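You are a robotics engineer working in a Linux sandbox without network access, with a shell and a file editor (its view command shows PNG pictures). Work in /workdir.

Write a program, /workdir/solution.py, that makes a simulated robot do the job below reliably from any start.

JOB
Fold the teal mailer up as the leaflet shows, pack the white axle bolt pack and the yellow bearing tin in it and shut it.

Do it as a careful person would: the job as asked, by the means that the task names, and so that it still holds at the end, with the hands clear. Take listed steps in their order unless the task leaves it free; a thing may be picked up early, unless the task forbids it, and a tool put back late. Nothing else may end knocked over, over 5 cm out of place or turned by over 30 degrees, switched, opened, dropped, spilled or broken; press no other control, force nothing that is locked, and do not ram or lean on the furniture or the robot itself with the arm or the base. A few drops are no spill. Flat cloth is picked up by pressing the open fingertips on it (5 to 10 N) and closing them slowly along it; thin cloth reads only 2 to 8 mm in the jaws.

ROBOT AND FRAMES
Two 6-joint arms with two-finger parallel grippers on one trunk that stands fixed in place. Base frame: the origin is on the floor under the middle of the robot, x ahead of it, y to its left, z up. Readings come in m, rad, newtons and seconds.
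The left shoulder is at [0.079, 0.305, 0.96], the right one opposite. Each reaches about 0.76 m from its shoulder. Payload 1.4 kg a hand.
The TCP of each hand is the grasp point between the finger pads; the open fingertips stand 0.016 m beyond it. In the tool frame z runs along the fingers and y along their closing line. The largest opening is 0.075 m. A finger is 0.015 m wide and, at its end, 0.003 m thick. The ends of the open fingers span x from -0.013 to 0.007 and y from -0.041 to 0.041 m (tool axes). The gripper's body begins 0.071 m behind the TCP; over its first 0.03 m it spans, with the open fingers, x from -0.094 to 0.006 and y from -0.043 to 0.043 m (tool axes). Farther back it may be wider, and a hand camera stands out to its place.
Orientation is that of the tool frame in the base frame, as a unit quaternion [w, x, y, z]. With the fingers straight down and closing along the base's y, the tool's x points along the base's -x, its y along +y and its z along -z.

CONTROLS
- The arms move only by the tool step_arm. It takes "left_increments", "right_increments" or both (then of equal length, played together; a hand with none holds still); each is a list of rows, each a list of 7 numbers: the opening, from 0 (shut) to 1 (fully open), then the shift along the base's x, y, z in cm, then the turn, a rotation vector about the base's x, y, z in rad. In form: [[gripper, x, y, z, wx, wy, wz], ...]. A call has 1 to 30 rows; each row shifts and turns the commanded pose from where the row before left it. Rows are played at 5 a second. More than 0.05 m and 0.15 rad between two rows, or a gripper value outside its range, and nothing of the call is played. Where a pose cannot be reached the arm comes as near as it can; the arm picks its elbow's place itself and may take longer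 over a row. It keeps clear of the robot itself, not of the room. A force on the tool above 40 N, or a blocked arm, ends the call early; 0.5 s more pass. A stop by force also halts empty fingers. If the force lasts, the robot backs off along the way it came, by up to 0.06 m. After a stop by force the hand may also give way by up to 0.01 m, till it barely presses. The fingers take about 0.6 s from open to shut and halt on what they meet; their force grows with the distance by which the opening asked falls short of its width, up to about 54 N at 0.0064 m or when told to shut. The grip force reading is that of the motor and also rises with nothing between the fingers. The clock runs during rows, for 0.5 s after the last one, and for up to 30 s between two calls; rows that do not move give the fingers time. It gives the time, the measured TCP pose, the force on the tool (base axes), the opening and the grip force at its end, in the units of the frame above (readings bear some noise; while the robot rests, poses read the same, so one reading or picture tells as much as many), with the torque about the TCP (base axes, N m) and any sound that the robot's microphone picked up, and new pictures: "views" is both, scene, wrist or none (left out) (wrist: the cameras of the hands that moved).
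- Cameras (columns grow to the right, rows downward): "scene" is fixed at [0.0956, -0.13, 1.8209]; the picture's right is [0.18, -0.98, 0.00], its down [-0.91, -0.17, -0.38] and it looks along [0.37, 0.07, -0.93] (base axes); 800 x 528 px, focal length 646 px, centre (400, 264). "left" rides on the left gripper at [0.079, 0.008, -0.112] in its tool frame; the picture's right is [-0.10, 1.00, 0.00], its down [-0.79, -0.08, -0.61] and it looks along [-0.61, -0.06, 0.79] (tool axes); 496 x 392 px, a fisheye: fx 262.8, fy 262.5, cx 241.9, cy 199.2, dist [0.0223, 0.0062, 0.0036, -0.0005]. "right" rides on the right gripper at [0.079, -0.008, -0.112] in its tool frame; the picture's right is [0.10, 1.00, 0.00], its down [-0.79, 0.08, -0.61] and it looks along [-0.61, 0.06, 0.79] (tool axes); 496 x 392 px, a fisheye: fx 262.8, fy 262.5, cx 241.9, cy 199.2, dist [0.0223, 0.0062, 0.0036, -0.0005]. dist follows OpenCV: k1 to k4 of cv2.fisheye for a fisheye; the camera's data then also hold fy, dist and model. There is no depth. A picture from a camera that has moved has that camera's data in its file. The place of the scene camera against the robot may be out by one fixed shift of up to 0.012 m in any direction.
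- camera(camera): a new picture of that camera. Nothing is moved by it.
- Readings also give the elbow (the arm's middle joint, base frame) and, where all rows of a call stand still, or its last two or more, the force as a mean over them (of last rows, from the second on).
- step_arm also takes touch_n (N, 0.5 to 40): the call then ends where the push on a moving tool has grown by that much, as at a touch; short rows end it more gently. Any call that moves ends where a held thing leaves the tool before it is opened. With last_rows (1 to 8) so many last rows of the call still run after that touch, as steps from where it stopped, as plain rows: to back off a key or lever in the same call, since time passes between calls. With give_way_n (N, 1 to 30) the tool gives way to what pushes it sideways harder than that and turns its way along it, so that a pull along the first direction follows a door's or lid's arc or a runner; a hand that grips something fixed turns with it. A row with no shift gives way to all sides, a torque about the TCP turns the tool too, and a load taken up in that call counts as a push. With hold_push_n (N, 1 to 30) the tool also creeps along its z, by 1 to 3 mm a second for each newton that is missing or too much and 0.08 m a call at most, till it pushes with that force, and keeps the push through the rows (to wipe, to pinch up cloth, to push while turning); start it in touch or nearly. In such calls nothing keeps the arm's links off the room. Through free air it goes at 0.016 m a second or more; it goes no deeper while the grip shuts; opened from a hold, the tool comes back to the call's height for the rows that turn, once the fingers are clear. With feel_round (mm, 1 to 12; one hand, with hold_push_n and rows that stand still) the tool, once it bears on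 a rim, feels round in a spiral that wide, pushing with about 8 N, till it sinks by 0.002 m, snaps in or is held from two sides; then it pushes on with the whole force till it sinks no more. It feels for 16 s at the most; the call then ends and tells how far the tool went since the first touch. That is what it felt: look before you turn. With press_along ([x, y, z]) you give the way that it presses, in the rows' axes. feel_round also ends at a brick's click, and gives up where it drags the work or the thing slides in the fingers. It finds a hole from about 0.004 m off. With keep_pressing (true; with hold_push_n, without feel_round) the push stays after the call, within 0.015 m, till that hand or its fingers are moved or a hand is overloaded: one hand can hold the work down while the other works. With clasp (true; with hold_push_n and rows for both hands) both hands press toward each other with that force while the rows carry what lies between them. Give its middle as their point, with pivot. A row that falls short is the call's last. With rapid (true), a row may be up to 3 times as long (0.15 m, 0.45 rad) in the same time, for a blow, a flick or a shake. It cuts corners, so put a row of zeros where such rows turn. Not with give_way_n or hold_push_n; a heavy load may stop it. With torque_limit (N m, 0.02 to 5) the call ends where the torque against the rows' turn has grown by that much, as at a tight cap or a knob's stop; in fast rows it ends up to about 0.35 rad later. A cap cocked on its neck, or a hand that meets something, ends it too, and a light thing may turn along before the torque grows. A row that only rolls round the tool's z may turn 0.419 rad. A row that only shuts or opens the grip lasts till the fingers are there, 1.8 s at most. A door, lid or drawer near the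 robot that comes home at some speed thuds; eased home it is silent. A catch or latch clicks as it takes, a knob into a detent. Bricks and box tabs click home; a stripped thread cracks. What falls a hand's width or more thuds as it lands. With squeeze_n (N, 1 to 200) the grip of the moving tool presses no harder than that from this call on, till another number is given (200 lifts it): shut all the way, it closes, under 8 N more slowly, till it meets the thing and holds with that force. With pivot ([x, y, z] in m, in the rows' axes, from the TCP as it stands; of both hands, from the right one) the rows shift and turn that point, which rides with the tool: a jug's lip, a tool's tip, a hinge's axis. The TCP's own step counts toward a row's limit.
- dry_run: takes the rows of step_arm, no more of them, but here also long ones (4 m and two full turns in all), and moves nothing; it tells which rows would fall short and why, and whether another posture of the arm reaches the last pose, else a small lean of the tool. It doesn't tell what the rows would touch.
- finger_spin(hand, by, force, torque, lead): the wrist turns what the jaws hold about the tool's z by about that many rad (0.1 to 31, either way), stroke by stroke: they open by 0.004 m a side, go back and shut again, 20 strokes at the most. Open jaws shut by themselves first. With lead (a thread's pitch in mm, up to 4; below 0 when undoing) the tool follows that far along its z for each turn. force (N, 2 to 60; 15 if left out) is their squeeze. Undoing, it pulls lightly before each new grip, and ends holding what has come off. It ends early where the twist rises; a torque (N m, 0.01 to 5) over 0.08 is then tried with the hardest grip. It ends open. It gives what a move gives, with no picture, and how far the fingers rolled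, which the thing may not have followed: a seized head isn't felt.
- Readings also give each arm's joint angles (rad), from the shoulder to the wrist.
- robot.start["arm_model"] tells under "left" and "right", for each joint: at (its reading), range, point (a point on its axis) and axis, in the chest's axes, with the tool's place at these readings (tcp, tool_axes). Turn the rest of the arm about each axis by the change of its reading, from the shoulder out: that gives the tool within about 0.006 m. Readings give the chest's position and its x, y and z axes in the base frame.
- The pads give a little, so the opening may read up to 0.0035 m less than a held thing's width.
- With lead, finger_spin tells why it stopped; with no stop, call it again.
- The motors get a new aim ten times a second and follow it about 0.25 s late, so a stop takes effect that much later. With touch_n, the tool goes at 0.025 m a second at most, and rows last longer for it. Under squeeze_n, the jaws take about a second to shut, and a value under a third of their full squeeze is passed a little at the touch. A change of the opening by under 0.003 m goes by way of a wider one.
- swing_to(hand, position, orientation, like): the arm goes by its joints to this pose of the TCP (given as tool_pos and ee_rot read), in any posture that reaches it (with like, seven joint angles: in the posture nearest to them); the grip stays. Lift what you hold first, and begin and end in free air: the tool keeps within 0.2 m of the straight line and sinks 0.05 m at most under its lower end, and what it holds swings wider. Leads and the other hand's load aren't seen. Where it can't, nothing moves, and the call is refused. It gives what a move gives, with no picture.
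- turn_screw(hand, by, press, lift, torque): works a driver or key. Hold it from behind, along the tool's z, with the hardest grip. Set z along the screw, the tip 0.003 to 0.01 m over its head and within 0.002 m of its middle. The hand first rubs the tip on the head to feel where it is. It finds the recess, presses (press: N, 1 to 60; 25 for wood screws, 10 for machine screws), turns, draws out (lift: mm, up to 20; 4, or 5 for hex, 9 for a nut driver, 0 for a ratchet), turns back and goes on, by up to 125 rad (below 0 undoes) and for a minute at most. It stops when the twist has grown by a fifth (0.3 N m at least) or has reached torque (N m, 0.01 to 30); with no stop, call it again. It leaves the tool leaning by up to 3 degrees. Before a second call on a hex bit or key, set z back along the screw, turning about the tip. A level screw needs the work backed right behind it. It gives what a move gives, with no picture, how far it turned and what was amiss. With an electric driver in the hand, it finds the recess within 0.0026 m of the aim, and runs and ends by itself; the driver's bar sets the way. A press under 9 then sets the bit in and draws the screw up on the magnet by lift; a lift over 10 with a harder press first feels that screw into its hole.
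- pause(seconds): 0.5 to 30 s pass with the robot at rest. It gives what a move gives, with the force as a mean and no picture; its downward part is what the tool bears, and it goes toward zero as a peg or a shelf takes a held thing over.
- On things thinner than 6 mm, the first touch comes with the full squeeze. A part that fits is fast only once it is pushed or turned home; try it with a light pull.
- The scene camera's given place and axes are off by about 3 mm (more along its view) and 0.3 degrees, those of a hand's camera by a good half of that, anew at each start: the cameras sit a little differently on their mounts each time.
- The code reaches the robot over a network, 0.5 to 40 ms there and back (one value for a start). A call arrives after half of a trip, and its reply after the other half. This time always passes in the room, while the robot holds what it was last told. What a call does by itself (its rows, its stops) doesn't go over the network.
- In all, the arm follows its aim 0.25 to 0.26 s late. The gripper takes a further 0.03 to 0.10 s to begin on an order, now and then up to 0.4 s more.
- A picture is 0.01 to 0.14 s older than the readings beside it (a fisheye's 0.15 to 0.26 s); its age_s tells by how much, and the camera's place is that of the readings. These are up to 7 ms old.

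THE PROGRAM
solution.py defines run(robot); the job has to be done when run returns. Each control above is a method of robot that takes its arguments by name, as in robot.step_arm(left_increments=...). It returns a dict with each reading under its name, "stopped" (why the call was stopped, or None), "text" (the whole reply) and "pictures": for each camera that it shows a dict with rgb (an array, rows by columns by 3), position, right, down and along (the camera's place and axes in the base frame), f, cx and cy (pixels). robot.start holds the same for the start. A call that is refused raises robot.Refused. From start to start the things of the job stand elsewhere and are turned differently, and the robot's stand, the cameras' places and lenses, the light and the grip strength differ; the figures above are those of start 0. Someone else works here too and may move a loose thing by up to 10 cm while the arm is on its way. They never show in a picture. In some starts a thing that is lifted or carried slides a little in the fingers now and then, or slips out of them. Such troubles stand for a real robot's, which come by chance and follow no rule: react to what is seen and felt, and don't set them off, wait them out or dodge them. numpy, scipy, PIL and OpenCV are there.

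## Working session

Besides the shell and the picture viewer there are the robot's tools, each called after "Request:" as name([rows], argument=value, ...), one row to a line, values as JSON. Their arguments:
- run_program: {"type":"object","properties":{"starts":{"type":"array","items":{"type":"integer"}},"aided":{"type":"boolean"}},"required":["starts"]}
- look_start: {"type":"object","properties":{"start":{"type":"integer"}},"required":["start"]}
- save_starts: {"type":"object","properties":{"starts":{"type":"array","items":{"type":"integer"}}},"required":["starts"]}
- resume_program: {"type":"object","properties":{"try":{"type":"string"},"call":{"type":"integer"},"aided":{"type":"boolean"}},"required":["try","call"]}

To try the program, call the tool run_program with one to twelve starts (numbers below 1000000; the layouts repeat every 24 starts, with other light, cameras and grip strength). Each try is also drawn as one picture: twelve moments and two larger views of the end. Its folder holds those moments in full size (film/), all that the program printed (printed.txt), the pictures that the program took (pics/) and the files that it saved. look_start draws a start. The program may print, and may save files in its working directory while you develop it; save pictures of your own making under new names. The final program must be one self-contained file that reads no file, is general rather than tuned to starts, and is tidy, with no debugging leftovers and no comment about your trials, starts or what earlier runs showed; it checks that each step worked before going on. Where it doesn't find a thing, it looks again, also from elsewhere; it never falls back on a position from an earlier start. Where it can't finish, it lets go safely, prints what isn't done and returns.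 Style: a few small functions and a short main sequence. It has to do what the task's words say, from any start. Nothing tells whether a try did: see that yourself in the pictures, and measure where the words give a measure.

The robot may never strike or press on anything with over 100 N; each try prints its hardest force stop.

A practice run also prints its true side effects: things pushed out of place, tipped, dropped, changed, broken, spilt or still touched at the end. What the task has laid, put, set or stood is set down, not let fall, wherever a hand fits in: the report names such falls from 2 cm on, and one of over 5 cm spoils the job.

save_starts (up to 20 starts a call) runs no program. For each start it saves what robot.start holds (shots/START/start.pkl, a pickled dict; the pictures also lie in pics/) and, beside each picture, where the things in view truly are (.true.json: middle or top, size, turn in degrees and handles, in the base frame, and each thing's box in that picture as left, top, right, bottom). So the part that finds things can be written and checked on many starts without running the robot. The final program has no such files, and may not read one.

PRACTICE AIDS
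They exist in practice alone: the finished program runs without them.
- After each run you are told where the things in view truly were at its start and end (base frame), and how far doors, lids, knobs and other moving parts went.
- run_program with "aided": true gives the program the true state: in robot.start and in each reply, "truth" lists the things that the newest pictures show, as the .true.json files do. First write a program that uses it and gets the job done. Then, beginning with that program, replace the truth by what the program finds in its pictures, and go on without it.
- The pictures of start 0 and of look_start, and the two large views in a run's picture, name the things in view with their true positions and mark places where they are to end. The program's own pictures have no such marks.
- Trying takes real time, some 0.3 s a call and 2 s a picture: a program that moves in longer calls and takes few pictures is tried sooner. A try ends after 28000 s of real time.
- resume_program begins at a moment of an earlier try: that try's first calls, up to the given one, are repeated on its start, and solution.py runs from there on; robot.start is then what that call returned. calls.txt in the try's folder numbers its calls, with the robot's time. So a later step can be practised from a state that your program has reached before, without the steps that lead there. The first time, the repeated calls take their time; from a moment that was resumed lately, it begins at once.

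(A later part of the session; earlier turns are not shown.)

```bash
cd /workdir; cat src/10_geometry.py src/20_arms.py
```

```text
import re
from typing import NamedTuple

import cv2
import numpy as np
from scipy.linalg import block_diag
from scipy.spatial import KDTree
from scipy.spatial.transform import Rotation

# Lengths are in mm and angles in degrees; only the Arms class speaks the robot's units.
# The box frame sits on the table under the middle of the mailer's floor:
# u runs to the right side wall, v to the lid, w up.
U, V, W = np.eye(3)
HANDS = ("left", "right")
SIDE = {"left": -1, "right": 1}
TABLE = 740.0
CARD = 3.0
JAW = 75.0
TIP = 16.0


# ---------------------------------------------------------------- geometry

def unit(v):
    v = np.asarray(v, float)
    return v / np.linalg.norm(v)


def sin(a):
    return np.sin(np.radians(a))


def cos(a):
    return np.cos(np.radians(a))


def wrap(a, period=360):
    return (a + period / 2) % period - period / 2


def pose(R=np.eye(3), p=(0, 0, 0)):
    T = np.eye(4)
    T[:3, :3], T[:3, 3] = R, p
    return T


def turn(axis, angle, about=(0, 0, 0)):
    """The rotation by angle round the line through about."""
    x, y, z = unit(axis)
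    K = np.array([[0, -z, y], [z, 0, -x], [-y, x, 0]])
    R = np.eye(3) + sin(angle) * K + (1 - cos(angle)) * K @ K
    return pose(R, about - R @ about)


def shift(*p):
    return pose(p=np.ravel(p))


def inverse(T):
    return pose(T[:3, :3].T, -T[:3, :3].T @ T[:3, 3])


def apply(T, points):
    return np.asarray(points, float) @ T[:3, :3].T + T[:3, 3]


def on_table(x, y, yaw):
    return shift(x, y, TABLE) @ turn(W, yaw)


def yaw_of(T):
    return np.degrees(np.arctan2(T[1, 0], T[0, 0]))


def rotvec(R):
    return Rotation.from_matrix(R[:3, :3]).as_rotvec()


def nudged(T, twist):
    """T shifted by twist[:3] and turned in place by the rotation vector twist[3:]."""
    return pose(Rotation.from_rotvec(twist[3:], degrees=True).as_matrix() @ T[:3, :3], T[:3, 3] + twist[:3])


def difference(A, B):
    """The twist that takes B to A."""
    return np.r_[A[:3, 3] - B[:3, 3], np.degrees(rotvec(A @ inverse(B)))]


# ---------------------------------------------------------------- the mailer

def mirrored(half):
    return half + [(-u, v) for u, v in half[::-1]]


def build_panels():
    """name: (parent, a point of the crease, the way outward, outline), all as the blank lies flat."""
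    panels = {
        "floor": (None, (0, 0), (0, 1), mirrored([(98, -61.5), (98, 61.5)])),
        "front": ("floor", (0, -61.5), (0, -1),
                  mirrored([(0.1, -110), (7.5, -113), (11, -120.5), (95, -120.5), (95, -61.5)])),
        "back": ("floor", (0, 61.5), (0, 1), mirrored([(95, 61.5), (95, 120.5)])),
        "lid": ("back", (0, 120.5), (0, 1), mirrored([(88.5, 120.5), (88.5, 240)])),
        "tuck": ("lid", (0, 240), (0, 1),
                 mirrored([(82.5, 240), (82.5, 273), (80, 282.5), (72.5, 290), (63, 292.5)])),
    }
    ear = [(95, 64.5), (152, 64.5), (152, 102), (129, 116), (95, 118.5)]
    wing = [(87, 122.5), (99, 127), (112, 138), (126, 154), (137.5, 175), (137.5, 217), (87, 234)]
    for side, s in SIDE.items():
        for name, parent, u0, outline in (
                ("front ear", "front", 95, [(u, -v) for u, v in ear]),
                ("back ear", "back", 95, ear),
                ("wing", "lid", 87, wing),
                ("outer", "floor", 98, [(98, -61.5), (157.3, -61.5), (157.3, 61.5), (98, 61.5)]),
                ("top", side + " outer", 157.3, [(157.3, -58.5), (164, -58.5), (164, 58.5), (157.3, 58.5)]),
                ("inner", side + " top", 164, [(164, -58), (221.5, -55), (221.5, 55), (164, 58)])):
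            panels[f"{side} {name}"] = (parent, (s * u0, 0), (s, 0), [(s * u, v) for u, v in outline])
    return panels


PANELS = build_panels()


def panel_poses(folds):
    """For each panel the map from the flat blank (w = 0 in the middle of the card) to the box frame."""
    poses = {"floor": shift(0, 0, CARD / 2)}
    for name, (parent, crease, out, _) in PANELS.items():
        if parent:
            poses[name] = poses[parent] @ turn((out[1], -out[0], 0), folds.get(name, 0), np.array([*crease, 0.]))
    return poses


# ---------------------------------------------------------------- the arms

JOINT_LOW = np.array([-2.58, -1.53, .035, -1.535, .035, -2.059])
JOINT_HIGH = np.array([3.01, 2.059, 3.05, 1.535, 3.106, 2.059])
JOINT_STIFFNESS = (80, 80, 70, 13, 12, 12)
LEAST_CHANGE = 3.1  # a smaller change of the opening would go by way of a wider one


def joints(hand, T):
    """The joint angles (rad) for a tool pose and the places of elbow and wrist, or None."""
    s, x, z = -SIDE[hand], T[:3, 0], T[:3, 2]
    upper, fore = 264.0, 252.2
    wrist, base = T[:3, 3] - 166 * z - 44.5 * x, np.array([60, 300 * s, 960.])
    swing = np.arctan2(wrist[1] - base[1], wrist[0] - base[0])
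    out = np.array([np.cos(swing), np.sin(swing), 0])
    across = np.array([-out[1], out[0], 0])
    link = unit(z - across * (z @ across))
    knuckle, shoulder = wrist - 74 * link, base + 20 * out
    reach, rise = (knuckle - shoulder) @ out, (knuckle - shoulder)[2]
    span = np.hypot(reach, rise)
    if span >= upper + fore:
        return None
    up = np.arctan2(rise, reach) + np.arccos(np.clip((upper ** 2 + span ** 2 - fore ** 2) / (2 * upper * span), -1, 1))
    elbow = shoulder + upper * (np.cos(up) * out + np.sin(up) * W)
    down = np.arctan2((knuckle - elbow)[2], (knuckle - elbow) @ out)
    x0 = np.cross(across, link)
    q = [-s * swing, np.pi / 2 - up, up - down + .2405,
         wrap(down - np.arctan2(link[2], link @ out), 2 * np.pi) - .2405,
         np.pi / 2 + s * np.arcsin(np.clip(z @ across, -1, 1)),
         -s * np.arctan2(x @ np.cross(z, x0), x @ x0)]
    return np.array(q), (elbow, knuckle, wrist)


def joint_room(hand, T):
    """How far (rad) the arm stays from its nearest joint limit at a tool pose."""
    found = joints(hand, T)
    return -9 if found is None else min((found[0] - JOINT_LOW).min(), (JOINT_HIGH - found[0]).min())


def joint_axes(hand, T):
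    """Each joint's axis as (direction, point), from the shoulder to the wrist."""
    found = joints(hand, T)
    if found is None:
        return [(W, T[:3, 3])] * 6
    elbow, knuckle, wrist = found[1]
    base = np.array([60, -300 * SIDE[hand], 960.])
    across = unit(np.cross(W, wrist - base))
    return [(W, base), (across, base), (across, elbow), (across, knuckle),
            (unit(np.cross(across, wrist - knuckle)), wrist), (T[:3, 2], wrist)]


def straining(hand, T, force, point):
    """What to command so that the soft arm stands at T and exerts force (N) at point."""
    twist = np.zeros(6)
    for (axis, origin), stiffness in zip(joint_axes(hand, T), JOINT_STIFFNESS):
        angle = np.cross(point - origin, force) @ axis / 1000 / stiffness
        twist += angle * np.r_[np.cross(axis, T[:3, 3] - origin), np.degrees(axis)]
    return nudged(T, twist)


def attitude(toward, lean, camera):
    """Fingers down, the hand leaning by lean to the azimuth toward, its camera to the azimuth camera."""
    upright = pose(np.array([[cos(camera), sin(camera), 0], [sin(camera), -cos(camera), 0], [0, 0, -1]]))
    return turn((-sin(toward), cos(toward), 0), lean) @ upright


def tip_at(point, A, offset=0.0):
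    """The tool pose with attitude A whose fingertip, offset along the closing line, is at point."""
    return shift(point) @ A @ shift(0, -offset, -TIP)


class Stop(NamedTuple):
    """A waypoint: the tool's pose, the opening, and the force (N) to exert at a point of the tool."""
    pose: np.ndarray
    opening: float = 0
    force: tuple = (0, 0, 0)
    point: tuple = (0, 0, TIP)

    @property
    def tip(self):
        return apply(self.pose, (0, 0, TIP))

    def moved(self, T):
        return self._replace(pose=T @ self.pose, force=T[:3, :3] @ self.force)

    def plus(self, *force):
        return self._replace(force=np.add(self.force, force))

    def eased(self):
        return self._replace(force=(0, 0, 0))

    def raised(self, height):
        return self._replace(pose=shift(0, 0, height) @ self.pose, force=(0, 0, 0))

    def mirrored(self):
        flip_u, flip_y = np.diag([-1, 1, 1, 1]), np.diag([1, -1, 1, 1])
        return Stop(flip_u @ self.pose @ flip_y, self.opening, flip_u[:3, :3] @ self.force, flip_y[:3, :3] @ self.point)


def at(point, A, opening=0, finger=0, force=(0, 0, 0)):
    """The waypoint with a fingertip at point: finger is 1 or -1 along the closing line, or 0 for the middle."""
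    offset = finger * opening / 2
    return Stop(tip_at(point, A, offset), opening, force, (0, offset, TIP))


def between(A, B, t):
    R = Rotation.from_rotvec(t * rotvec(B @ inverse(A))).as_matrix() @ A[:3, :3]
    return pose(R, A[:3, 3] + t * (B[:3, 3] - A[:3, 3]))


class Arms:
    """Moves the hands along lists of (pose, opening) and keeps track of what was commanded."""

    def __init__(self, robot):
        self.robot, self.reply, self.resting, self.clicks = robot, robot.start, True, 0
        self.aim = {h: self.tool(h) for h in HANDS}
        self.opening = {h: min(JAW, self.width(h)) for h in HANDS}

    def tool(self, hand):
        w, x, y, z = self.reply[hand + "_ee_rot"]
        return pose(Rotation.from_quat([x, y, z, w]).as_matrix(), 1000 * np.array(self.reply[hand + "_tool_pos"]))

    def width(self, hand):
        return 1000 * self.reply[hand + "_width"]

    def push(self, hand):
        """The force (N) that the fingertips exert, from how far the joints have given way."""
        T = self.tool(hand)
        aimed, reached = joints(hand, self.aim[hand]), joints(hand, T)
        if aimed is None or reached is None:
            return np.zeros(3)
        tip = apply(T, (0, 0, TIP))
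        levers = np.array([np.cross(axis, tip - origin) / 1000 for axis, origin in joint_axes(hand, T)])
        signs = SIDE[hand] ** np.array([1, 0, 0, 0, 1, 1])
        return np.linalg.lstsq(levers, JOINT_STIFFNESS * (aimed[0] - reached[0]) * signs, rcond=None)[0]

    def rows(self, ways, step):
        """Cuts the ways into short steps; the hands pass their waypoints together."""
        rows = {h: [(self.aim[h], self.opening[h])] for h in ways}
        for i in range(max(map(len, ways.values()))):
            goals = {h: way[i] if i < len(way) else rows[h][-1] for h, way in ways.items()}
            legs = [difference(T, rows[h][-1][0]) for h, (T, _) in goals.items()]
            n = int(max(max(np.linalg.norm(d[:3]) / step, np.linalg.norm(d[3:]) / min(8, .38 * step)) for d in legs)) + 1
            for h, (T, opening) in goals.items():
                start, before = rows[h][-1]
                opening = before if abs(opening - before) < LEAST_CHANGE else opening
                rows[h] += [(between(start, T, (k + 1) / n), opening) for k in range(n)]
        return {h: r[1:] for h, r in rows.items()}

    def increments(self, hand, rows):
        before = [self.aim[hand]] + [T for T, _ in rows]
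        steps = [(difference(T, A), opening) for (T, opening), A in zip(rows, before)]
        return [[float(opening / JAW), *map(float, d[:3] / 10), *map(float, np.radians(d[3:]))] for d, opening in steps]

    def move(self, ways, step=35, **options):
        """Plays the ways, step mm a row; tells whether they were played to the end."""
        rows, retries = self.rows(ways, step), 3
        while any(rows.values()):
            self.reply = self.robot.step_arm(**{h + "_increments": self.increments(h, r[:30]) for h, r in rows.items()},
                                             **options)
            text, self.resting = self.reply["text"], False
            self.clicks += text.count("click")
            cut = re.search(r"(?:stopped in|out of reach[^\n]*?) row (\d+)", text)
            played = int(cut.group(1)) if cut else 30
            lost = [h for h in HANDS if self.reply["stopped"] or f"{h} hand out of reach" in text]
            if "out of reach" in text:
                self.wait(.6)
            for h, r in rows.items():
                self.aim[h], self.opening[h] = r[:played][-1]
                rows[h] = r[played:]
            if lost:
                left = {h: rows.get(h) or [(self.aim[h], self.opening[h])] for h in HANDS}
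                self.aim.update({h: self.tool(h) for h in lost})
                retries -= 1
                if retries < 0 or "left the tool" not in text:
                    return False
                rows = self.rows(left, step)
        return True

    def regain(self, hand):
        """For a hand in free air: tells whether it is far from its aim, and then aims from where it is."""
        astray = np.linalg.norm(difference(self.aim[hand], self.tool(hand))) > 16
        if astray:
            self.aim[hand] = self.tool(hand)
        return astray

    def wait(self, seconds):
        self.reply, self.resting = self.robot.pause(seconds=seconds), True

    def settle(self):
        if not self.resting:
            self.wait(.6)
```

```bash
cd /workdir; cat src/30_vision.py src/35_plan.py
```

```text
# ---------------------------------------------------------------- pictures

class View:
    """One picture with its camera."""

    def __init__(self, picture):
        self.camera = pose(np.c_[picture["right"], picture["down"], picture["along"]],
                           1000 * np.array(picture["position"]))
        self.focal = np.array([picture["f"], picture.get("fy", picture["f"])])
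        self.centre = np.array([picture["cx"], picture["cy"]]) - .5
        self.lens = picture.get("dist")
        self.rgb = cv2.GaussianBlur(picture["rgb"].astype(np.float32), (0, 0), .7)
        r, g, b = np.moveaxis(self.rgb, 2, 0)
        self.teal = (g - r) / (g + r + 12)
        self.light = np.log(g + b + 12)
        self.hidden = np.zeros(g.shape, np.uint8)

    def bend(self, angle):
        k, t = self.lens, angle ** 2
        return angle * (1 + t * (k[0] + t * (k[1] + t * (k[2] + t * k[3]))))

    def pixels(self, points):
        q = apply(inverse(self.camera), points)
        if self.lens is None:
            return self.centre + self.focal * q[..., :2] / np.maximum(q[..., 2:], 1)
        radius = np.linalg.norm(q[..., :2], axis=-1, keepdims=True) + 1e-9
        return self.centre + self.focal * q[..., :2] / radius * self.bend(np.arctan2(radius, q[..., 2:]))

    def rays(self, pixels):
        q = (np.asarray(pixels, float) - self.centre) / self.focal
        ahead = np.ones_like(q[..., :1])
        if self.lens is not None:
            angle = radius = np.linalg.norm(q, axis=-1, keepdims=True) + 1e-9
            for _ in range(5):
                angle = angle * radius / self.bend(angle)
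            q, ahead = q / radius * np.sin(angle), np.cos(angle)
        return np.concatenate([q, ahead], -1) @ self.camera[:3, :3].T

    def sample(self, image, pixels, outside=0):
        at = np.asarray(pixels, np.float32).reshape(len(pixels), -1, 2)
        how = cv2.INTER_NEAREST if image.dtype == np.uint8 else cv2.INTER_LINEAR
        found = cv2.remap(image, at, None, how, borderMode=cv2.BORDER_CONSTANT, borderValue=outside)
        return found.reshape(np.shape(pixels)[:-1] + image.shape[2:])

    def hide(self, points):
        """Marks what lies behind the convex hull of the points as unknown."""
        points = points[apply(inverse(self.camera), points)[:, 2] > 5]
        if len(points) > 2:
            cv2.fillConvexPoly(self.hidden, cv2.convexHull(np.int32(self.pixels(points).clip(-3000, 3000))), 1)


def block(x, y, z):
    return np.array([(a, b, c) for a in np.linspace(*x, 3) for b in np.linspace(*y, 3) for c in np.linspace(*z, 3)])


def hide_hand(view, hand, T, width, own):
    """Hides the hand and its arm in the view; own tells that the camera rides on this hand."""
    m = 1.5 if own else 8
    for s in (-1, 1):
        levels = [block((back - m, 6 + m), (s * (width / 2 - m), s * (width / 2 + thick + m)), (z + m, z + m))
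                  for z, back, thick in ((16, -3, 1), (9, -11, 4), (-24, -38, 14), (-66, -97, 27))]
        for lower, upper in zip(levels, levels[1:]):
            view.hide(apply(T, np.vstack([lower, upper])))
    for y in range(-45, 45, 15):
        view.hide(apply(T, block((-100 - m, 6 + m), (y - m, y + 15 + m), (-100, -66 + m))))
    found = None if own else joints(hand, T)
    if found:
        elbow, knuckle, wrist = found[1]
        ball = block((-38, 38), (-38, 38), (-38, 38))
        view.hide(apply(T, block((-20, 105), (-25, 25), (-140, -95))))
        chain = [np.array([80, -300 * SIDE[hand], 960]), elbow, knuckle, wrist, apply(T, [-44, 0, -100])]
        for a, b in zip(chain, chain[1:]):
            view.hide(np.vstack([a + ball, (a + b) / 2 + ball, b + ball]))


# ---------------------------------------------------------------- the mailer in pictures

NAMES = list(PANELS)
REACHES = (30, 20, 14, 9, 6, 4, 3, 3)


def build_outline(spacing=4.0):
    """Points along all panel borders: place, way along, way out, panel; and a map of the flat blank."""
    place, along, out, owner = [], [], [], []
    flat = np.full((1000, 1000), -1, np.int8)
    for k, (_, _, _, outline) in enumerate(PANELS.values()):
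        corners = np.array(outline, float)
        cv2.fillPoly(flat, [np.int32(8 * (2 * corners + (500, 300)))], k, shift=3)
        hand = np.sign(cv2.contourArea(np.float32(corners), True))
        for a, b in zip(corners, np.roll(corners, -1, 0)):
            n = int(np.linalg.norm(b - a) / spacing)
            for t in (np.arange(n) + .5) / max(n, 1):
                d = unit(b - a)
                place.append([*(a + t * (b - a)), 0])
                along.append([*d, 0])
                out.append([hand * d[1], -hand * d[0], 0])
                owner.append(k)
    return np.array(place), np.array(along), np.array(out), np.array(owner), flat


EDGE_PLACE, EDGE_ALONG, EDGE_OUT, EDGE_OWNER, FLAT = build_outline()
CARRIES = np.eye(len(NAMES), dtype=bool)
for child, name in enumerate(NAMES[1:], 1):
    CARRIES[:, child] |= CARRIES[:, NAMES.index(PANELS[name][0])]


def panel_at(places):
    """The panel at each place of the flat blank, or -1."""
    cell = np.rint((2 * places[:, :2] + (500, 300)).clip(0, 999)).astype(int)
    return FLAT[cell[:, 1], cell[:, 0]]


def placed_panels(view, box, folds):
    """The pose of each panel's face that is turned to the camera, and which face it is (1: inner)."""
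    poses = [box @ T for T in panel_poses(folds).values()]
    faces = np.array([np.sign((view.camera[:3, 3] - T[:3, 3]) @ T[:3, 2]) for T in poses])
    return np.array([T @ shift(0, 0, f * CARD / 2) for T, f in zip(poses, faces)]), faces


def cast(view, poses, pixels):
    """The panel that each pixel shows, or -1."""
    rays = view.rays(pixels)
    seen, depth = np.full(len(rays), -1), np.full(len(rays), np.inf)
    for k, T in enumerate(poses):
        eye, way = apply(inverse(T), view.camera[:3, 3]), rays @ T[:3, :3]
        t = -eye[2] / np.where(way[:, 2] == 0, 1e-9, way[:, 2])
        hit = (t > 0) & (t < depth) & (panel_at(eye + t[:, None] * way) == k)
        seen[hit], depth[hit] = k, t[hit]
    return seen


def visible_edges(view, box, folds):
    """The border points in sight: place, pixel, pixel normal, panel, and the panel beyond (-1: none)."""
    poses, faces = placed_panels(view, box, folds)
    R = poses[EDGE_OWNER, :3, :3]
    place = np.einsum("nij,nj->ni", R, EDGE_PLACE) + poses[EDGE_OWNER, :3, 3]
    pixel = view.pixels(place)
    along, out = (view.pixels(place + np.einsum("nij,nj->ni", R, way)) - pixel for way in (EDGE_ALONG, EDGE_OUT))
    normal = along[:, ::-1] * (1, -1) / (np.linalg.norm(along, axis=1, keepdims=True) + 1e-9)
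    normal *= np.sign((normal * out).sum(1, keepdims=True))
    keep = view.sample(view.hidden, pixel, 1) == 0
    place, pixel, normal, owner = place[keep], pixel[keep], normal[keep], EDGE_OWNER[keep]
    if not keep.any():
        return place, pixel, normal, owner, owner
    inner, beyond, farther = cast(view, poses, np.vstack([pixel + d * normal for d in (-1.5, 2, 6)])).reshape(3, -1)
    beyond = np.where(beyond < 0, farther, beyond)
    facing = poses[:, :3, 2] * faces[:, None]
    alike = (beyond >= 0) & (faces[owner] == faces[beyond]) & ((facing[owner] * facing[beyond]).sum(1) > cos(25))
    keep = (inner == owner) & ~alike
    return place[keep], pixel[keep], normal[keep], owner[keep], beyond[keep]


def edge_strengths(view, pixel, normal, beyond, reach):
    """How much each step along the normals, up to reach pixels, looks like the border: 0 to 1."""
    line = pixel[:, None] + np.arange(-reach - 3, reach + 4)[:, None] * normal[:, None]
    teal, light = view.sample(view.teal, line), view.sample(view.light, line)
    covered = view.sample(view.hidden, line, 1) > 0
    inside, outside = teal[:, :-6], teal[:, 6:]
    rim = (teal[:, 2:-4] - teal[:, 4:-2]) / .12 * (outside < .09)
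    step = abs(light[:, 2:-4] - light[:, 4:-2] + light[:, 1:-5] - light[:, 5:-1]) / .4 * (outside > .09)
    strength = np.where(beyond[:, None] < 0, rim, step) * (inside > .12) * ~(covered[:, :-6] | covered[:, 6:])
    return strength.clip(0, None)


def find_edges(view, pixel, normal, beyond, reach):
    """How far along its normal each border point truly lies, and the trust in it."""
    strength = edge_strengths(view, pixel, normal, beyond, reach)
    steps = np.arange(-reach, reach + 1)
    peak = (strength >= np.roll(strength, 1, 1)) & (strength >= np.roll(strength, -1, 1))
    best = (np.minimum(strength, 1) * peak * (1 - .5 * abs(steps) / reach) + .01 * strength).argmax(1)
    a, b, c = (strength[np.arange(len(best)), (best + d).clip(0, 2 * reach)] for d in (-1, 0, 1))
    offset = steps[best] + ((c - a) / (2 * np.maximum(2 * b - a - c, 1e-6))).clip(-.5, .5)
    return offset, np.where(b > .25, np.minimum(b, 1), 0) * np.where(beyond < 0, 1, .5)


def blurred(view, box, folds, pixel):
    """Which pixels lie by a panel that is seen edge-on, so that its cut edge hides the outline."""
    poses = placed_panels(view, box, folds)[0][EDGE_OWNER]
    place = np.einsum("nij,nj->ni", poses[:, :3, :3], EDGE_PLACE) + poses[:, :3, 3]
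    sight = place - view.camera[:3, 3]
    edge_on = abs((sight * poses[:, :3, 2]).sum(1)) < sin(12) * np.linalg.norm(sight, axis=1)
    return KDTree(view.pixels(place[edge_on])).query(pixel)[0] < 5 if edge_on.any() else np.zeros(len(pixel), bool)


def fit_mailer(view, believed, box, folds, spread, loose, reaches):
    """Draws the model, from the pose box, onto the picture's edges.

    spread is the covariance of its shift and turn from the believed pose, loose tells how far each crease may be off.
    Gives the box, the folds, the share of outline points that fit, and what the picture tells of the box.
    """
    folds, creases = dict(folds), [NAMES.index(n) for n in loose]
    prior = block_diag(np.linalg.inv(spread), *[d ** -2. for d in loose.values()])
    moved = np.r_[difference(box, believed), np.zeros(len(loose))]
    for reach in reaches:
        place, pixel, normal, owner, beyond = visible_edges(view, box, folds)
        if len(place) < 12:
            return box, folds, 0.0, np.zeros((6, 6))
        offset, trust = find_edges(view, pixel, normal, beyond, reach)
        trust = trust * np.where(beyond < 0, 1, min(1, (6 / reach) ** 2))
        pull = np.stack([((view.pixels(place + e) - pixel) * normal).sum(1) for e in np.eye(3)], 1)
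        columns = [pull, np.radians(np.cross(place - box[:3, 3], pull))]
        poses = panel_poses(folds)
        for k in creases:
            _, crease, out, _ = PANELS[NAMES[k]]
            T = box @ poses[NAMES[k]]
            swing = np.cross(T[:3, :3] @ (out[1], -out[0], 0), place - apply(T, [*crease, 0]))
            columns.append(np.radians((swing * pull).sum(1) * CARRIES[k, owner])[:, None])
        J, change = np.hstack(columns), np.zeros(len(prior))
        for scale in np.geomspace(reach, max(reach / 5, .8), 6):
            weight = trust / (1 + ((offset - J @ change) / scale) ** 2) ** 2 / (3 * scale) ** 2
            known = (J.T * weight) @ J + prior
            change = np.linalg.solve(known, (J.T * weight) @ offset - prior @ moved)
        moved += change
        box = nudged(box, change[:6])
        for k, d in zip(creases, change[6:]):
            folds[NAMES[k]] = folds.get(NAMES[k], 0) + d
    fits = (trust > 0) & (abs(offset - J @ change) < np.maximum(1.6, 1.5 * np.linalg.norm(pull, axis=1)))
    telling = (beyond < 0) & (fits | ~blurred(view, box, folds, pixel))
    share = fits[telling].sum() / (telling.sum() + 10)
    return box, folds, share, np.linalg.inv(np.linalg.inv(known)[:6, :6]) - prior[:6, :6]


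def cover(view, box, folds):
    """By how many the teal pixels under the model outnumber the others."""
    shape = np.zeros_like(view.hidden)
    for k, T in enumerate(panel_poses(folds).values()):
        cv2.fillPoly(shape, [np.int32(view.pixels(apply(box @ T, EDGE_PLACE[EDGE_OWNER == k])).round())], 1)
    under = (shape > 0) & (view.hidden == 0)
    return 2 * np.count_nonzero(view.teal[under] > .09) - np.count_nonzero(under)


def support(view, box, folds, name):
    """How well the picture shows the borders of a panel and of those that it carries."""
    _, pixel, normal, owner, beyond = visible_edges(view, box, folds)
    own = CARRIES[NAMES.index(name), owner]
    if not own.any():
        return 0
    return (edge_strengths(view, pixel[own], normal[own], beyond[own], 3).max(1).clip(0, 1) - .45).sum()


def scan_crease(view, box, folds, name, expected, sharp):
    """The crease's angle that explains the picture best; the expected one where it shows no difference."""
    def score(angle):
        trial = {**folds, name: angle}
        return cover(view, box, trial) / 30 + (sharp and support(view, box, trial, name)) - abs(angle - expected) / 30

    angles = expected + np.arange(-120, 121, 3 if sharp else 6)
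    return max(angles[(angles > -25) & (angles < (93 if name in ("front", "back") else 120))], key=score)


# ---------------------------------------------------------------- maps of the table

class Item(NamedTuple):
    name: str
    hand: str
    colour: str
    outline: list
    height: float

    @property
    def solid(self):
        return np.array([(x, y, z) for x, y in self.outline for z in (0, self.height)])


PACK = Item("white axle bolt pack", "right", "red", mirrored([(45, -22), (45, 22)]), 22)
TIN = Item("yellow bearing tin", "left", "yellow", [(27.5 * cos(a), 27.5 * sin(a)) for a in range(0, 360, 20)], 21)
GRID = 2.0
MAP_X, MAP_Y = np.arange(100, 900, GRID), np.arange(-760, 640, GRID)


def panel_solids(folds):
    return [apply(T, [(u, v, 0) for u, v in PANELS[name][3]]) for name, T in panel_poses(folds).items()]


class Map:
    """A picture redrawn onto the table top, with its colours told apart from that of the wood."""

    def __init__(self, view):
        self.eye = view.camera[:3, 3]
        x, y = np.meshgrid(MAP_X, MAP_Y, indexing="ij")
        pixels = view.pixels(np.dstack([x, y, 0 * x + TABLE]))
        self.seen = view.sample(view.hidden, pixels, 1) == 0
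        r, g, b = np.moveaxis(np.log(view.sample(view.rgb, pixels) + 6), 2, 0)
        warm = self.seen & (r > g) & (g > b + .18)
        red, yellow = (c - np.median(c[warm] if warm.any() else c) for c in (r - g, g - b))
        self.teal = view.sample(view.teal, pixels) > .08
        self.wood = (red < .2) & (yellow > -.13) & (yellow < .25) & ~self.teal
        self.marks = {"red": red > .33, "yellow": (yellow > .35) & (red < .25)}

    def front_edge(self):
        """The x at which the table top begins."""
        bare = (self.seen & ~self.teal)[:, abs(MAP_Y) < 420]
        share = (self.wood[:, abs(MAP_Y) < 420] & bare).sum(1) / (bare.sum(1) + 1)
        return MAP_X[np.cumsum((share - .5) * bare.any(1))[MAP_X < 450].argmin()]

    def silhouette(self, solids, place, half):
        shape = np.zeros((2 * half + 1, 2 * half + 1), np.uint8)
        for solid in solids:
            rays = apply(on_table(*place), solid) - self.eye
            shadow = self.eye[:2] + rays[:, :2] * (TABLE - self.eye[2]) / np.minimum(rays[:, 2:], -1)
            corners = ((shadow - place[:2])[:, ::-1] / GRID + half).clip(-999, 999)
            cv2.fillConvexPoly(shape, cv2.convexHull(np.int32(8 * corners)), 1, shift=3)
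        return shape

    def match(self, mask, solids, around, radius, yaws):
        """How well (up to 1) and at which x, y and yaw the solids' silhouette covers the mask best."""
        score = np.float32(np.where(mask, 1, -1) * self.seen)
        near = np.hypot(MAP_X[:, None] - around[0], MAP_Y - around[1]) < radius
        half = int(max(np.linalg.norm(solid, axis=1).max() for solid in solids) / GRID) + 20
        best = (-1, np.array([*around, 0]))
        for yaw in yaws:
            shape = self.silhouette(solids, np.array([*around, yaw]), half)
            template = 2 * np.float32(shape) - cv2.dilate(shape, np.ones((9, 9)))
            fit = near * cv2.filter2D(score, -1, template, borderType=cv2.BORDER_CONSTANT) / abs(template).sum()
            i, j = np.unravel_index(fit.argmax(), fit.shape)
            if fit[i, j] > best[0]:
                best = (fit[i, j], np.array([MAP_X[i], MAP_Y[j], yaw]))
        return best

    def mailer(self, folds, around, radius, yaws):
        solids = panel_solids(folds)
        _, place = self.match(self.teal, solids, around, radius, yaws)
        quality, place = self.match(self.teal, solids, place[:2], 40, place[2] + np.arange(-4, 5))
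        return place if quality > .4 else None

    def item(self, item):
        """The item's x, y and yaw, or None."""
        marks = cv2.morphologyEx(np.uint8(self.marks[item.colour] & self.seen), cv2.MORPH_CLOSE, np.ones((9, 9)))
        _, _, stats, centres = cv2.connectedComponentsWithStats(marks)
        seeds = [(MAP_X[int(i)], MAP_Y[int(j)]) for (j, i), area in zip(centres[1:], stats[1:, 4])
                 if area * GRID ** 2 > (150 if item is PACK else 1200) and 230 < MAP_X[int(i)] < 780]
        mask, yaws = ~self.wood & ~self.teal, np.arange(0, 180, 6) if item is PACK else [0]
        fits = [self.match(mask, [item.solid], seed, 45, yaws) for seed in seeds]
        fits = [self.match(mask, [item.solid], p[:2], 12, p[2] + np.arange(-4, 5, 2)) for _, p in fits]
        quality, place = max(fits, key=lambda fit: fit[0], default=(0, None))
        self.quality = quality  # dev
        return place if quality > .6 else None
```

```bash
cd /workdir; cat src/40_cell.py src/50_touch.py src/90_main.py; cat dev/build.py
```

```text
# ---------------------------------------------------------------- what is known of hands and mailer

# One Kalman filter holds each arm's errors (joint zeros, foot, camera seat),
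# the scene camera's shift, and the mailer's x, y and yaw.
ARM_SPREAD = [.6, .6, .8, 3.5, 2.5, 4.5, 12, 12, 8, 2, 2, 2]
PART = {"left": slice(0, 12), "right": slice(12, 24), "scene": slice(24, 27), "mailer": slice(27, 30)}
PICTURE_NOISE = np.diag([1, 1, 1, .3, .3, .3]) ** 2
TOP = shift(0, 0, TABLE)


class Trouble(Exception):
    """A step has failed for good."""


class Cell:
    """The robot and the mailer: moves in true poses and learns from every picture."""

    def __init__(self, arms):
        self.arms, self.folds, self.edge, self.load = arms, {}, None, None
        self.state = np.zeros(30)
        self.spread = np.diag(np.array(2 * ARM_SPREAD + [8, 8, 8, 1, 1, 1], float) ** 2)
        for hand in HANDS:
            T = tip_at((400, -200 * SIDE[hand], 850), attitude(0, 0, 180))
            self.learn(self.effect(hand, T, T[:3, 3])[:3], np.zeros(3), np.eye(3) / 5 ** 2)

    @property
    def place(self):
        return self.state[PART["mailer"]]

    @property
    def box(self):
        return on_table(*self.place)

    @property
    def bench(self):
        """The x at which the mailer is worked on."""
        return max(398, self.edge + 100)

    def effect(self, hand, T, about):
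        """How the arm's errors shift and turn the hand's camera round a point."""
        H = np.zeros((6, len(self.state)))
        turns = [np.r_[np.radians(np.cross(axis, about - point)), axis] for axis, point in joint_axes(hand, T)]
        H[:, PART[hand]] = np.c_[np.transpose(turns), np.eye(6, 3), np.r_[T[:3, :3], np.zeros((3, 3))]]
        return H

    def learn(self, H, miss, known):
        gain = self.spread @ H.T @ np.linalg.solve(known @ H @ self.spread @ H.T + np.eye(len(H)), known)
        self.state = self.state + gain @ miss
        self.spread = self.spread - gain @ H @ self.spread

    def truly(self, hand, T):
        """Where the tool is when it reads T."""
        errors = self.state[PART[hand]]
        for (axis, point), angle in list(zip(joint_axes(hand, T), errors))[::-1]:
            T = turn(axis, angle, point) @ T
        return shift(errors[6:9]) @ T

    def reading_for(self, hand, wanted):
        T = wanted
        for _ in range(3):
            T = nudged(T, difference(wanted, self.truly(hand, T)))
        return T

    def tool(self, hand):
        return self.truly(hand, self.arms.tool(hand))

    def tip(self, hand, frame=None):
        """The point between the fingertips, in the box frame unless another is named."""
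        return Stop(inverse(self.box if frame is None else frame) @ self.tool(hand)).tip

    def command(self, hand, stop):
        T = self.reading_for(hand, stop.pose)
        return straining(hand, T, stop.force, apply(T, stop.point)), stop.opening

    def go(self, ways, step=35, frame=None, **options):
        """Moves the hands along lists of waypoints, which are given in the box frame unless another is named."""
        frame = self.box if frame is None else frame
        return self.arms.move({h: [self.command(h, stop.moved(frame)) for stop in way] for h, way in ways.items()},
                              step, **options)

    def fly(self, ways, frame=None):
        """Like go, for ways that end in free air; makes sure that the hands get there."""
        arrived = self.go(ways, frame=frame)
        self.arms.settle()
        if any([self.arms.regain(hand) for hand in ways]) or not arrived:
            self.go({hand: way[-1:] for hand, way in ways.items()}, frame=frame)

    def insist(self, stops, axes, slack, frame=None):
        """Leads the hands on by what their fingertips lag along the axes, till that is within slack; gives the leads."""
        leads = {hand: np.zeros(3) for hand in stops}
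        for _ in range(3):
            lags = {hand: (stop.tip - self.tip(hand, frame)) * axes for hand, stop in stops.items()}
            if max(map(np.linalg.norm, lags.values())) < slack:
                break
            leads = {hand: leads[hand] + lags[hand].clip(-20, 20) for hand in stops}
            self.go({hand: [stop.moved(shift(leads[hand]))] * 2 for hand, stop in stops.items()}, 10, frame)
        return leads

    def grip(self, hand, opening, **options):
        self.arms.move({hand: [(self.arms.aim[hand], opening)]}, **options)

    def view(self, camera):
        self.arms.settle()
        view = View(self.arms.robot.camera(camera=camera)["pictures"][camera])
        seat = shift(self.state[PART[camera]][-3:])
        if camera in HANDS:
            seat = self.tool(camera) @ seat @ inverse(self.arms.tool(camera))
        view.camera = seat @ view.camera
        for hand in HANDS:
            hide_hand(view, hand, self.tool(hand), self.arms.width(hand), hand == camera)
        return view

    def moved(self, distance, angle, place=None):
        """Notes that the mailer may have moved by about so much, from its last place or from the given one."""
        part = PART["mailer"]
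        self.state[part] = self.place if place is None else place
        self.spread[part, part] += np.diag([distance, distance, angle]) ** 2

    def look(self, camera, loose={}, doubted=()):
        """Fits the mailer in a new picture, with these creases loose or in doubt; tells whether it fits."""
        view, box, folds = self.view(camera), self.box, dict(self.folds)
        if camera in HANDS:
            H, noise = -self.effect(camera, self.arms.tool(camera), box[:3, 3]), PICTURE_NOISE
        else:
            H, noise = -np.eye(6, 3) @ np.eye(30)[PART["scene"]], 4 * PICTURE_NOISE
        H[:, PART["mailer"]] = np.eye(6)[:, (0, 1, 5)]
        expected = H @ self.spread @ H.T + 6 * PICTURE_NOISE
        loose, seen = {**dict.fromkeys(self.folds, 1.5), **dict.fromkeys(doubted, 4), **loose}, box
        for sharp in (False, True)[:1 + bool(doubted)]:
            for name in doubted:
                folds[name] = scan_crease(view, seen, folds, name, self.folds.get(name, 0), sharp)
            reaches = REACHES[4 if sharp else 2 * (camera == "scene"):]
            seen, folds, share, known = fit_mailer(view, box, seen, folds, expected, loose, reaches)
        self.note(camera, view, seen, folds, share)  # dev
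        if share > .5:
            whole = difference(seen, box)
            miss = whole + np.linalg.solve(known + 1e-6 * np.eye(6), np.linalg.solve(expected, whole))
            self.learn(H, miss, np.linalg.solve(known @ noise + np.eye(6), known))
            self.folds = folds
        return share > .5

    def track(self, camera, loose={}, doubted=()):
        """Like look, but searches for the mailer where it has gone from its place or changed its shape."""
        if self.look(camera, loose, doubted):
            return
        known = self.state, self.spread
        standing = [name for name in ("back", "lid", "front") if name in self.folds and name not in doubted]
        for other in ("scene", *HANDS):
            found = Map(self.view(other)).mailer(self.folds, self.place[:2], 150, self.place[2] + np.arange(-48, 49, 6))
            for place, doubts in ((found, doubted), (None, [*standing, *doubted])):
                self.state, self.spread = known[0].copy(), known[1].copy()
                self.moved(8, 3, place)
                if self.look(camera, loose, doubts) or other != camera and self.look(other, loose, doubts):
                    return
        raise Trouble("the mailer does not look as it should")

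    def angle(self, camera, name, loose={}):
        """Measures a crease, whatever its angle may be."""
        self.track(camera, loose, [name])
        return self.folds[name]

    def note(self, *what):  # dev
        pass  # dev


# ---------------------------------------------------------------- fingers on card

def finger_corners(opening, finger):
    """Points along the edges of one finger, or of both for finger 0, in the tool frame."""
    up = np.arange(0, 61, 2.)
    back, thick = (np.interp(up, (0, 10, 20, 40, 60), t) for t in ((-4, -13, -22, -38, -58), (3, 5, 7, 11, 17)))
    sides = [s * (opening / 2 + thick) for s in (-1, 1)] if finger == 0 else \
        [finger * (opening / 2 + t) for t in (0 * thick, thick)]
    return np.vstack([np.c_[x, y, TIP - up] for x in (back, 0 * up + 6) for y in sides])


def pushing(panel, folds, place, A, opening=0, finger=0, newtons=0, gap=0):
    """The waypoint at which a finger rests against a panel's outer face, its tip at that place of the blank."""
    T, tip = panel_poses(folds)[panel], np.array([0, finger * opening / 2, TIP])
    corners = finger_corners(opening, finger)
    local = apply(A, corners - tip) @ T[:3, :3] + (*place, 0)
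    height = np.where(panel_at(local) >= 0, local[:, 2], -99)
    point = apply(T, (*place, -CARD / 2 - gap - height.max()))
    return Stop(shift(point - apply(A, tip)) @ A, opening, newtons * T[:3, 2], corners[height.argmax()])


def scooping(panel, folds, place, A, opening, finger, depth, newtons):
    """The waypoint at which a panel's edge lies on the pad, depth from the fingertip."""
    T = panel_poses(folds)[panel]
    contact, normal = np.array([0, finger * opening / 2, TIP - depth]), -finger * A[:3, 1]
    force = normal * newtons / max(normal @ T[:3, 2], .6)
    return Stop(shift(apply(T, (*place, -CARD / 2)) - apply(A, contact)) @ A, opening, force, contact)


def holding(place, A, opening=0, newtons=20):
    """The waypoint at which the fingertips press the card onto the table."""
    lowest = apply(A, finger_corners(opening, 0) - (0, 0, TIP))[:, 2].min()
    return at((*place, CARD - lowest), A, opening, 0, (0, 0, -newtons))


def press_down(cell, hand, hold):
    cell.go({hand: [hold.raised(10)]})
    cell.go({hand: [hold.raised(-2), hold]}, step=8)


def lift_off(cell, hand, hold, height=90):
    cell.go({hand: [hold.raised(-2), hold.raised(height)]}, step=20)


def sided(hand, *stops):
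    """Waypoints laid out for the right hand on the right side, for this hand on its own side."""
    return [stop if hand == "right" else stop.mirrored() for stop in stops]


def other(hand):
    return HANDS[hand == "left"]


BESIDE = at((170, -40, 120), attitude(-10, 25, -45), 36)


def stand_by(cell, hands=HANDS):
    cell.fly({hand: sided(hand, BESIDE) for hand in hands})


def until(done, action, what, tries=3):
    """Repeats an action till its result is there."""
    for _ in range(tries):
        action()
        if done():
            return
    raise Trouble(what)


# ---------------------------------------------------------------- the job

STEPS = (
    ("find the mailer", survey),
    ("set the pack aside", park, PACK),
    ("set the tin aside", park, TIN),
    ("lay the blank straight", lay_straight),
    ("fold the front wall", fold_front),
    ("fold the back wall", fold_back),
    ("fold the right ears and wall", build_side, "right"),
    ("fold the left ears and wall", build_side, "left"),
    ("pack the axle bolt pack", stow, PACK),
    ("pack the bearing tin", stow, TIN),
    ("fold the wings and the tuck flap", fold_wings),
    ("shut the lid", shut),
)


def give_up(cell):
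    """Sets down what is carried, lets go of the card and lifts the hands clear."""
    if cell.load:
        set_down(cell, *cell.load, TOP)
    for hand in HANDS:
        free = Stop(cell.tool(hand), min(JAW, cell.arms.width(hand) + 25))
        cell.go({hand: [free, free, free, withdrawn(free, 70, free.opening)]}, frame=np.eye(4), squeeze_n=200)


def run(robot):
    cell = Cell(Arms(robot))
    for done, (_, step, *details) in enumerate(STEPS):
        try:
            step(cell, *details)
        except (Trouble, robot.Refused) as trouble:
            print(f"Stopped: {trouble}. Not done:", "; ".join(name for name, *_ in STEPS[done:]))
            return give_up(cell)
    print("The mailer is folded, packed and shut.")
import glob,re
s=''.join(open(f).read() for f in sorted(glob.glob('/workdir/src/*.py')))
s='\n'.join(l for l in s.split('\n') if not l.endswith('# dev'))
s=re.sub(r'\n{4,}','\n\n\n',s)
compile(s,'s','exec');open('/workdir/solution.py','w').write(s);print(s.count('\n'),'lines; longest',max(map(len,s.split('\n'))))
```

```bash
cd /workdir; cat src/55_arrange.py
```

```text
# ---------------------------------------------------------------- finding and carrying

ASIDE = {"left": 370, "right": -540}


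def rest(cell, places=ASIDE, x=250):
    """Takes the hands, open and fingers down, high above the table's front edge at these y."""
    cell.fly({hand: [at((x, y, 215), attitude(0, 0, 180), JAW)] for hand, y in places.items()}, TOP)


def search(cell, hands):
    """Maps of the table from one viewpoint after another."""
    yield Map(cell.view("scene"))
    for share, x in ((1, 250), (.4, 270), (.75, 330)):
        rest(cell, {hand: share * ASIDE[hand] for hand in hands}, x)
        for camera in ("scene", *hands):
            yield Map(cell.view(camera))


def survey(cell):
    """Finds the table's edge and the blank, and has both hands learn their errors by looking at it."""
    rest(cell)
    for table in search(cell, HANDS):
        cell.edge = cell.edge or table.front_edge()
        place = table.mailer({}, (450, -50), 330, np.arange(0, 360, 6))
        if place is not None:
            cell.moved(20, 3, place)
            return calibrate(cell, 150)
    raise Trouble("the teal mailer was not found")


def calibrate(cell, height):
    for toward, lean, camera in ((-30, 5, -50), (0, 25, -80), (-70, 20, -10)):
        x, y = np.clip(cell.place[:2], (390, -70), (460, 70))
        stop = at((140, -20, height), attitude(toward, lean, camera), JAW)
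        cell.go({hand: sided(hand, stop) for hand in HANDS}, frame=on_table(x, y, -90))
        for hand in HANDS:
            cell.track(hand)
    cell.look("scene")


def find(cell, item):
    for table in search(cell, [item.hand]):
        place = table.item(item)
        if place is not None:
            return place
    raise Trouble(f"the {item.name} was not found")


def grasping(x, y, camera, floor=0):
    """The waypoint at which the fingers are round an item, leaning to the camera's side to clear the open lid."""
    return at((x - 3 * cos(camera), y - 3 * sin(camera), floor + 8), attitude(camera, 28, camera), JAW)


def homeward(hand, point):
    """The azimuth and the distance from a point to the foot of the hand's arm."""
    x, y = np.array([60, -300 * SIDE[hand]]) - point[:2]
    return np.degrees(np.arctan2(y, x)), np.hypot(x, y)


def grasp_of(item, place):
    home, _ = homeward(item.hand, place)
    return grasping(*place[:2], home + (wrap(place[2] - home, 180) if item is PACK else 0))


def holds(cell, hand):
    return cell.arms.width(hand) > 15


def pick(cell, item):
    """Goes over the item, looks at it from there and grips it; gives the grasp."""
    hand, place = item.hand, find(cell, item)
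    for _ in range(6):
        grasp = grasp_of(item, place)
        cell.go({hand: [grasp.raised(130), grasp.raised(80)]}, frame=TOP)
        seen = Map(cell.view(hand)).item(item)
        if seen is not None and np.linalg.norm(seen[:2] - place[:2]) < 25:
            grasp = grasp_of(item, seen)
            cell.go({hand: [grasp.raised(40), grasp]}, step=20, frame=TOP)
            cell.say(f"at {item.name[0]} {seen}", [hand])  # dev
            cell.grip(hand, 0, squeeze_n=200)
            grasp = grasp._replace(opening=0)
            cell.go({hand: [grasp.raised(14)]}, step=10, frame=TOP)
            if holds(cell, hand):
                cell.load = hand, grasp
                return grasp
            cell.go({hand: [grasp._replace(opening=JAW).raised(h) for h in (14, 14, 130)]}, frame=TOP)
            seen = None
        place = find(cell, item) if seen is None else seen
    raise Trouble(f"the {item.name} could not be gripped")


def set_down(cell, hand, grasp, frame):
    """Lowers what the hand holds till it stands, lets go and rises."""
    cell.go({hand: [grasp._replace(opening=0).raised(h) for h in (8, -2, -2)]}, step=8, frame=frame)
    cell.say("down", [hand])  # dev
    free = grasp._replace(opening=min(JAW, cell.arms.width(hand) + 16))
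    cell.go({hand: [free.raised(h) for h in (0, 0, 0, 0, 25, 50, 115)]}, frame=frame)
    cell.load = None


def parking(cell, item):
    """Where an item is out of the way of the blank and of the arms while they fold it."""
    return np.array((cell.bench, -505) if item is PACK else (cell.bench + 180, 390))


def park(cell, item):
    hand, spot = item.hand, parking(cell, item)
    for _ in range(4):
        if np.linalg.norm(find(cell, item)[:2] - spot) < 30:
            return
        grasp = pick(cell, item)
        x, y, _ = grasp.tip
        way = [grasping(spot[0], y, 180) if item is PACK else grasping(x, spot[1], 180), grasping(*spot, 180)]
        cell.go({hand: [stop._replace(opening=0).raised(14) for stop in way]}, step=25, frame=TOP)
        set_down(cell, hand, way[-1], TOP)
        rest(cell, {hand: ASIDE[hand] * .6})
    raise Trouble(f"the {item.name} could not be set aside")


def stow(cell, item):
    """Sets the item on the mailer's floor, on its hand's side."""
    hand = item.hand
    inside = grasping(36 * SIDE[hand], 5, -90, CARD)._replace(opening=0)
    beside = inside.moved(shift(SIDE[hand] * 160, -10, -CARD))
    for _ in range(4):
        pick(cell, item)
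        cell.track("scene")
        cell.go({hand: [beside.raised(14)]}, step=25)
        cell.load = hand, beside.moved(inverse(TOP) @ cell.box)
        cell.track("scene")
        place = None
        if holds(cell, hand):
            cell.go({hand: [beside.raised(82), inside.raised(79), inside.raised(8)]}, step=25)
            set_down(cell, hand, inside, cell.box)
            place = Map(cell.view(hand)).item(item)
            cell.say(f"packed {place}", [hand])  # dev
        cell.go({hand: [beside.raised(130)._replace(opening=JAW)]})
        place = find(cell, item) if place is None else place
        if (abs(apply(inverse(cell.box), (*place[:2], TABLE))[:2]) < (80, 50)).all():
            return
    raise Trouble(f"the {item.name} is not in the mailer")


# ---------------------------------------------------------------- laying the blank straight

MIDDLE = np.array([0, 86, 0])
PADS = [(0, 264, CARD)] + [(s * u, v, CARD) for s in (-1, 1) for u, v in ((193, 0), (123, -86), (123, 86), (108, 192), (55, -90))]


def stroke(cell, goal, angle):
    """The blank's poses while it turns by up to angle toward the goal, and the best two places to press it at."""
    left = wrap(goal[2] - cell.place[2])
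    start = apply(cell.box, MIDDLE)
    end = apply(on_table(*goal), MIDDLE) if abs(left) < angle else np.array([max(408, cell.edge + 145), 0, TABLE])
    poses = [shift(start + t * (end - start)) @ turn(W, cell.place[2] + t * np.clip(left, -angle, angle)) @ shift(-MIDDLE)
             for t in np.linspace(0, 1, 5)]
    x, y = np.moveaxis([apply(T, PADS)[:, :2] for T in poses], 2, 0)
    room = np.minimum(x - max(cell.edge + 20, 260), 660 - x).min(0)
    apart = (y[:, :, None] - y[:, None]).min(0) - 170
    margin = np.minimum(np.minimum(room[:, None], room), apart / 2) + apart / 20
    pair = np.unravel_index(margin.argmax(), margin.shape)
    return margin.max(), poses, dict(zip(HANDS, pair))


def reaching(hand, point):
    """Fingers down, the hand leaning toward its arm's foot the more the farther the point is."""
    home, distance = homeward(hand, point)
    return attitude(home, np.interp(distance, (330, 640), (0, 36)), 180)


def drag(cell, poses, pads):
    """Presses a fingertip of each hand on the blank and slides it through the poses."""
    ways, world = {}, np.eye(4)
    for hand, pad in pads.items():
        path = np.array([apply(T, PADS[pad]) for T in poses])
        pull = 4.5 * (path[-1] - path[0]) / max(np.linalg.norm(path[-1] - path[0]), 6)
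        ways[hand] = [at(p, reaching(hand, p), force=pull * (i > 0) + (0, 0, -10)) for i, p in enumerate(path)]
    cell.go({hand: [way[0].raised(90), way[0].raised(12)] for hand, way in ways.items()}, frame=world)
    cell.go({hand: [way[0].raised(0), way[0]] for hand, way in ways.items()}, step=8, frame=world)
    cell.say("pressed")  # dev
    cell.go({hand: way[1:] + way[-1:] for hand, way in ways.items()}, step=14, frame=world)
    leads = cell.insist({hand: way[-1] for hand, way in ways.items()}, (1, 1, 0), 5, world)
    cell.say(f"dragged {[l.round() for l in leads.values()]}")  # dev
    cell.go({hand: [way[-1]._replace(force=(0, 0, -4)), way[-1].raised(10), way[-1].raised(90)]
             for hand, way in ways.items()}, frame=world)
    cell.moved(10, 4, (*poses[-1][:2, 3], yaw_of(poses[-1])))


def start_place(cell):
    """Where the hands can get at the blank's front wall."""
    return np.array([max(426, cell.edge + 108), -15, -92])


def misplacement(cell):
    """How far the blank is from there, as a share of what is allowed."""
    return max(abs(wrap(cell.place - start_place(cell), np.array([9999, 9999, 360]))) / (18, 32, 7))


def lay_straight(cell):
    """Slides and turns the blank until its front wall faces the robot."""
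    for attempt in range(10):
        cell.track("scene")
        if misplacement(cell) < (.7 if attempt < 6 else 1):
            return calibrate(cell, 90)
        plans = [stroke(cell, start_place(cell), angle) for angle in (62, 45, 30)]
        drag(cell, *next((plan for plan in plans if plan[0] > 10), plans[-1])[1:])
    raise Trouble("the blank could not be laid straight")
```

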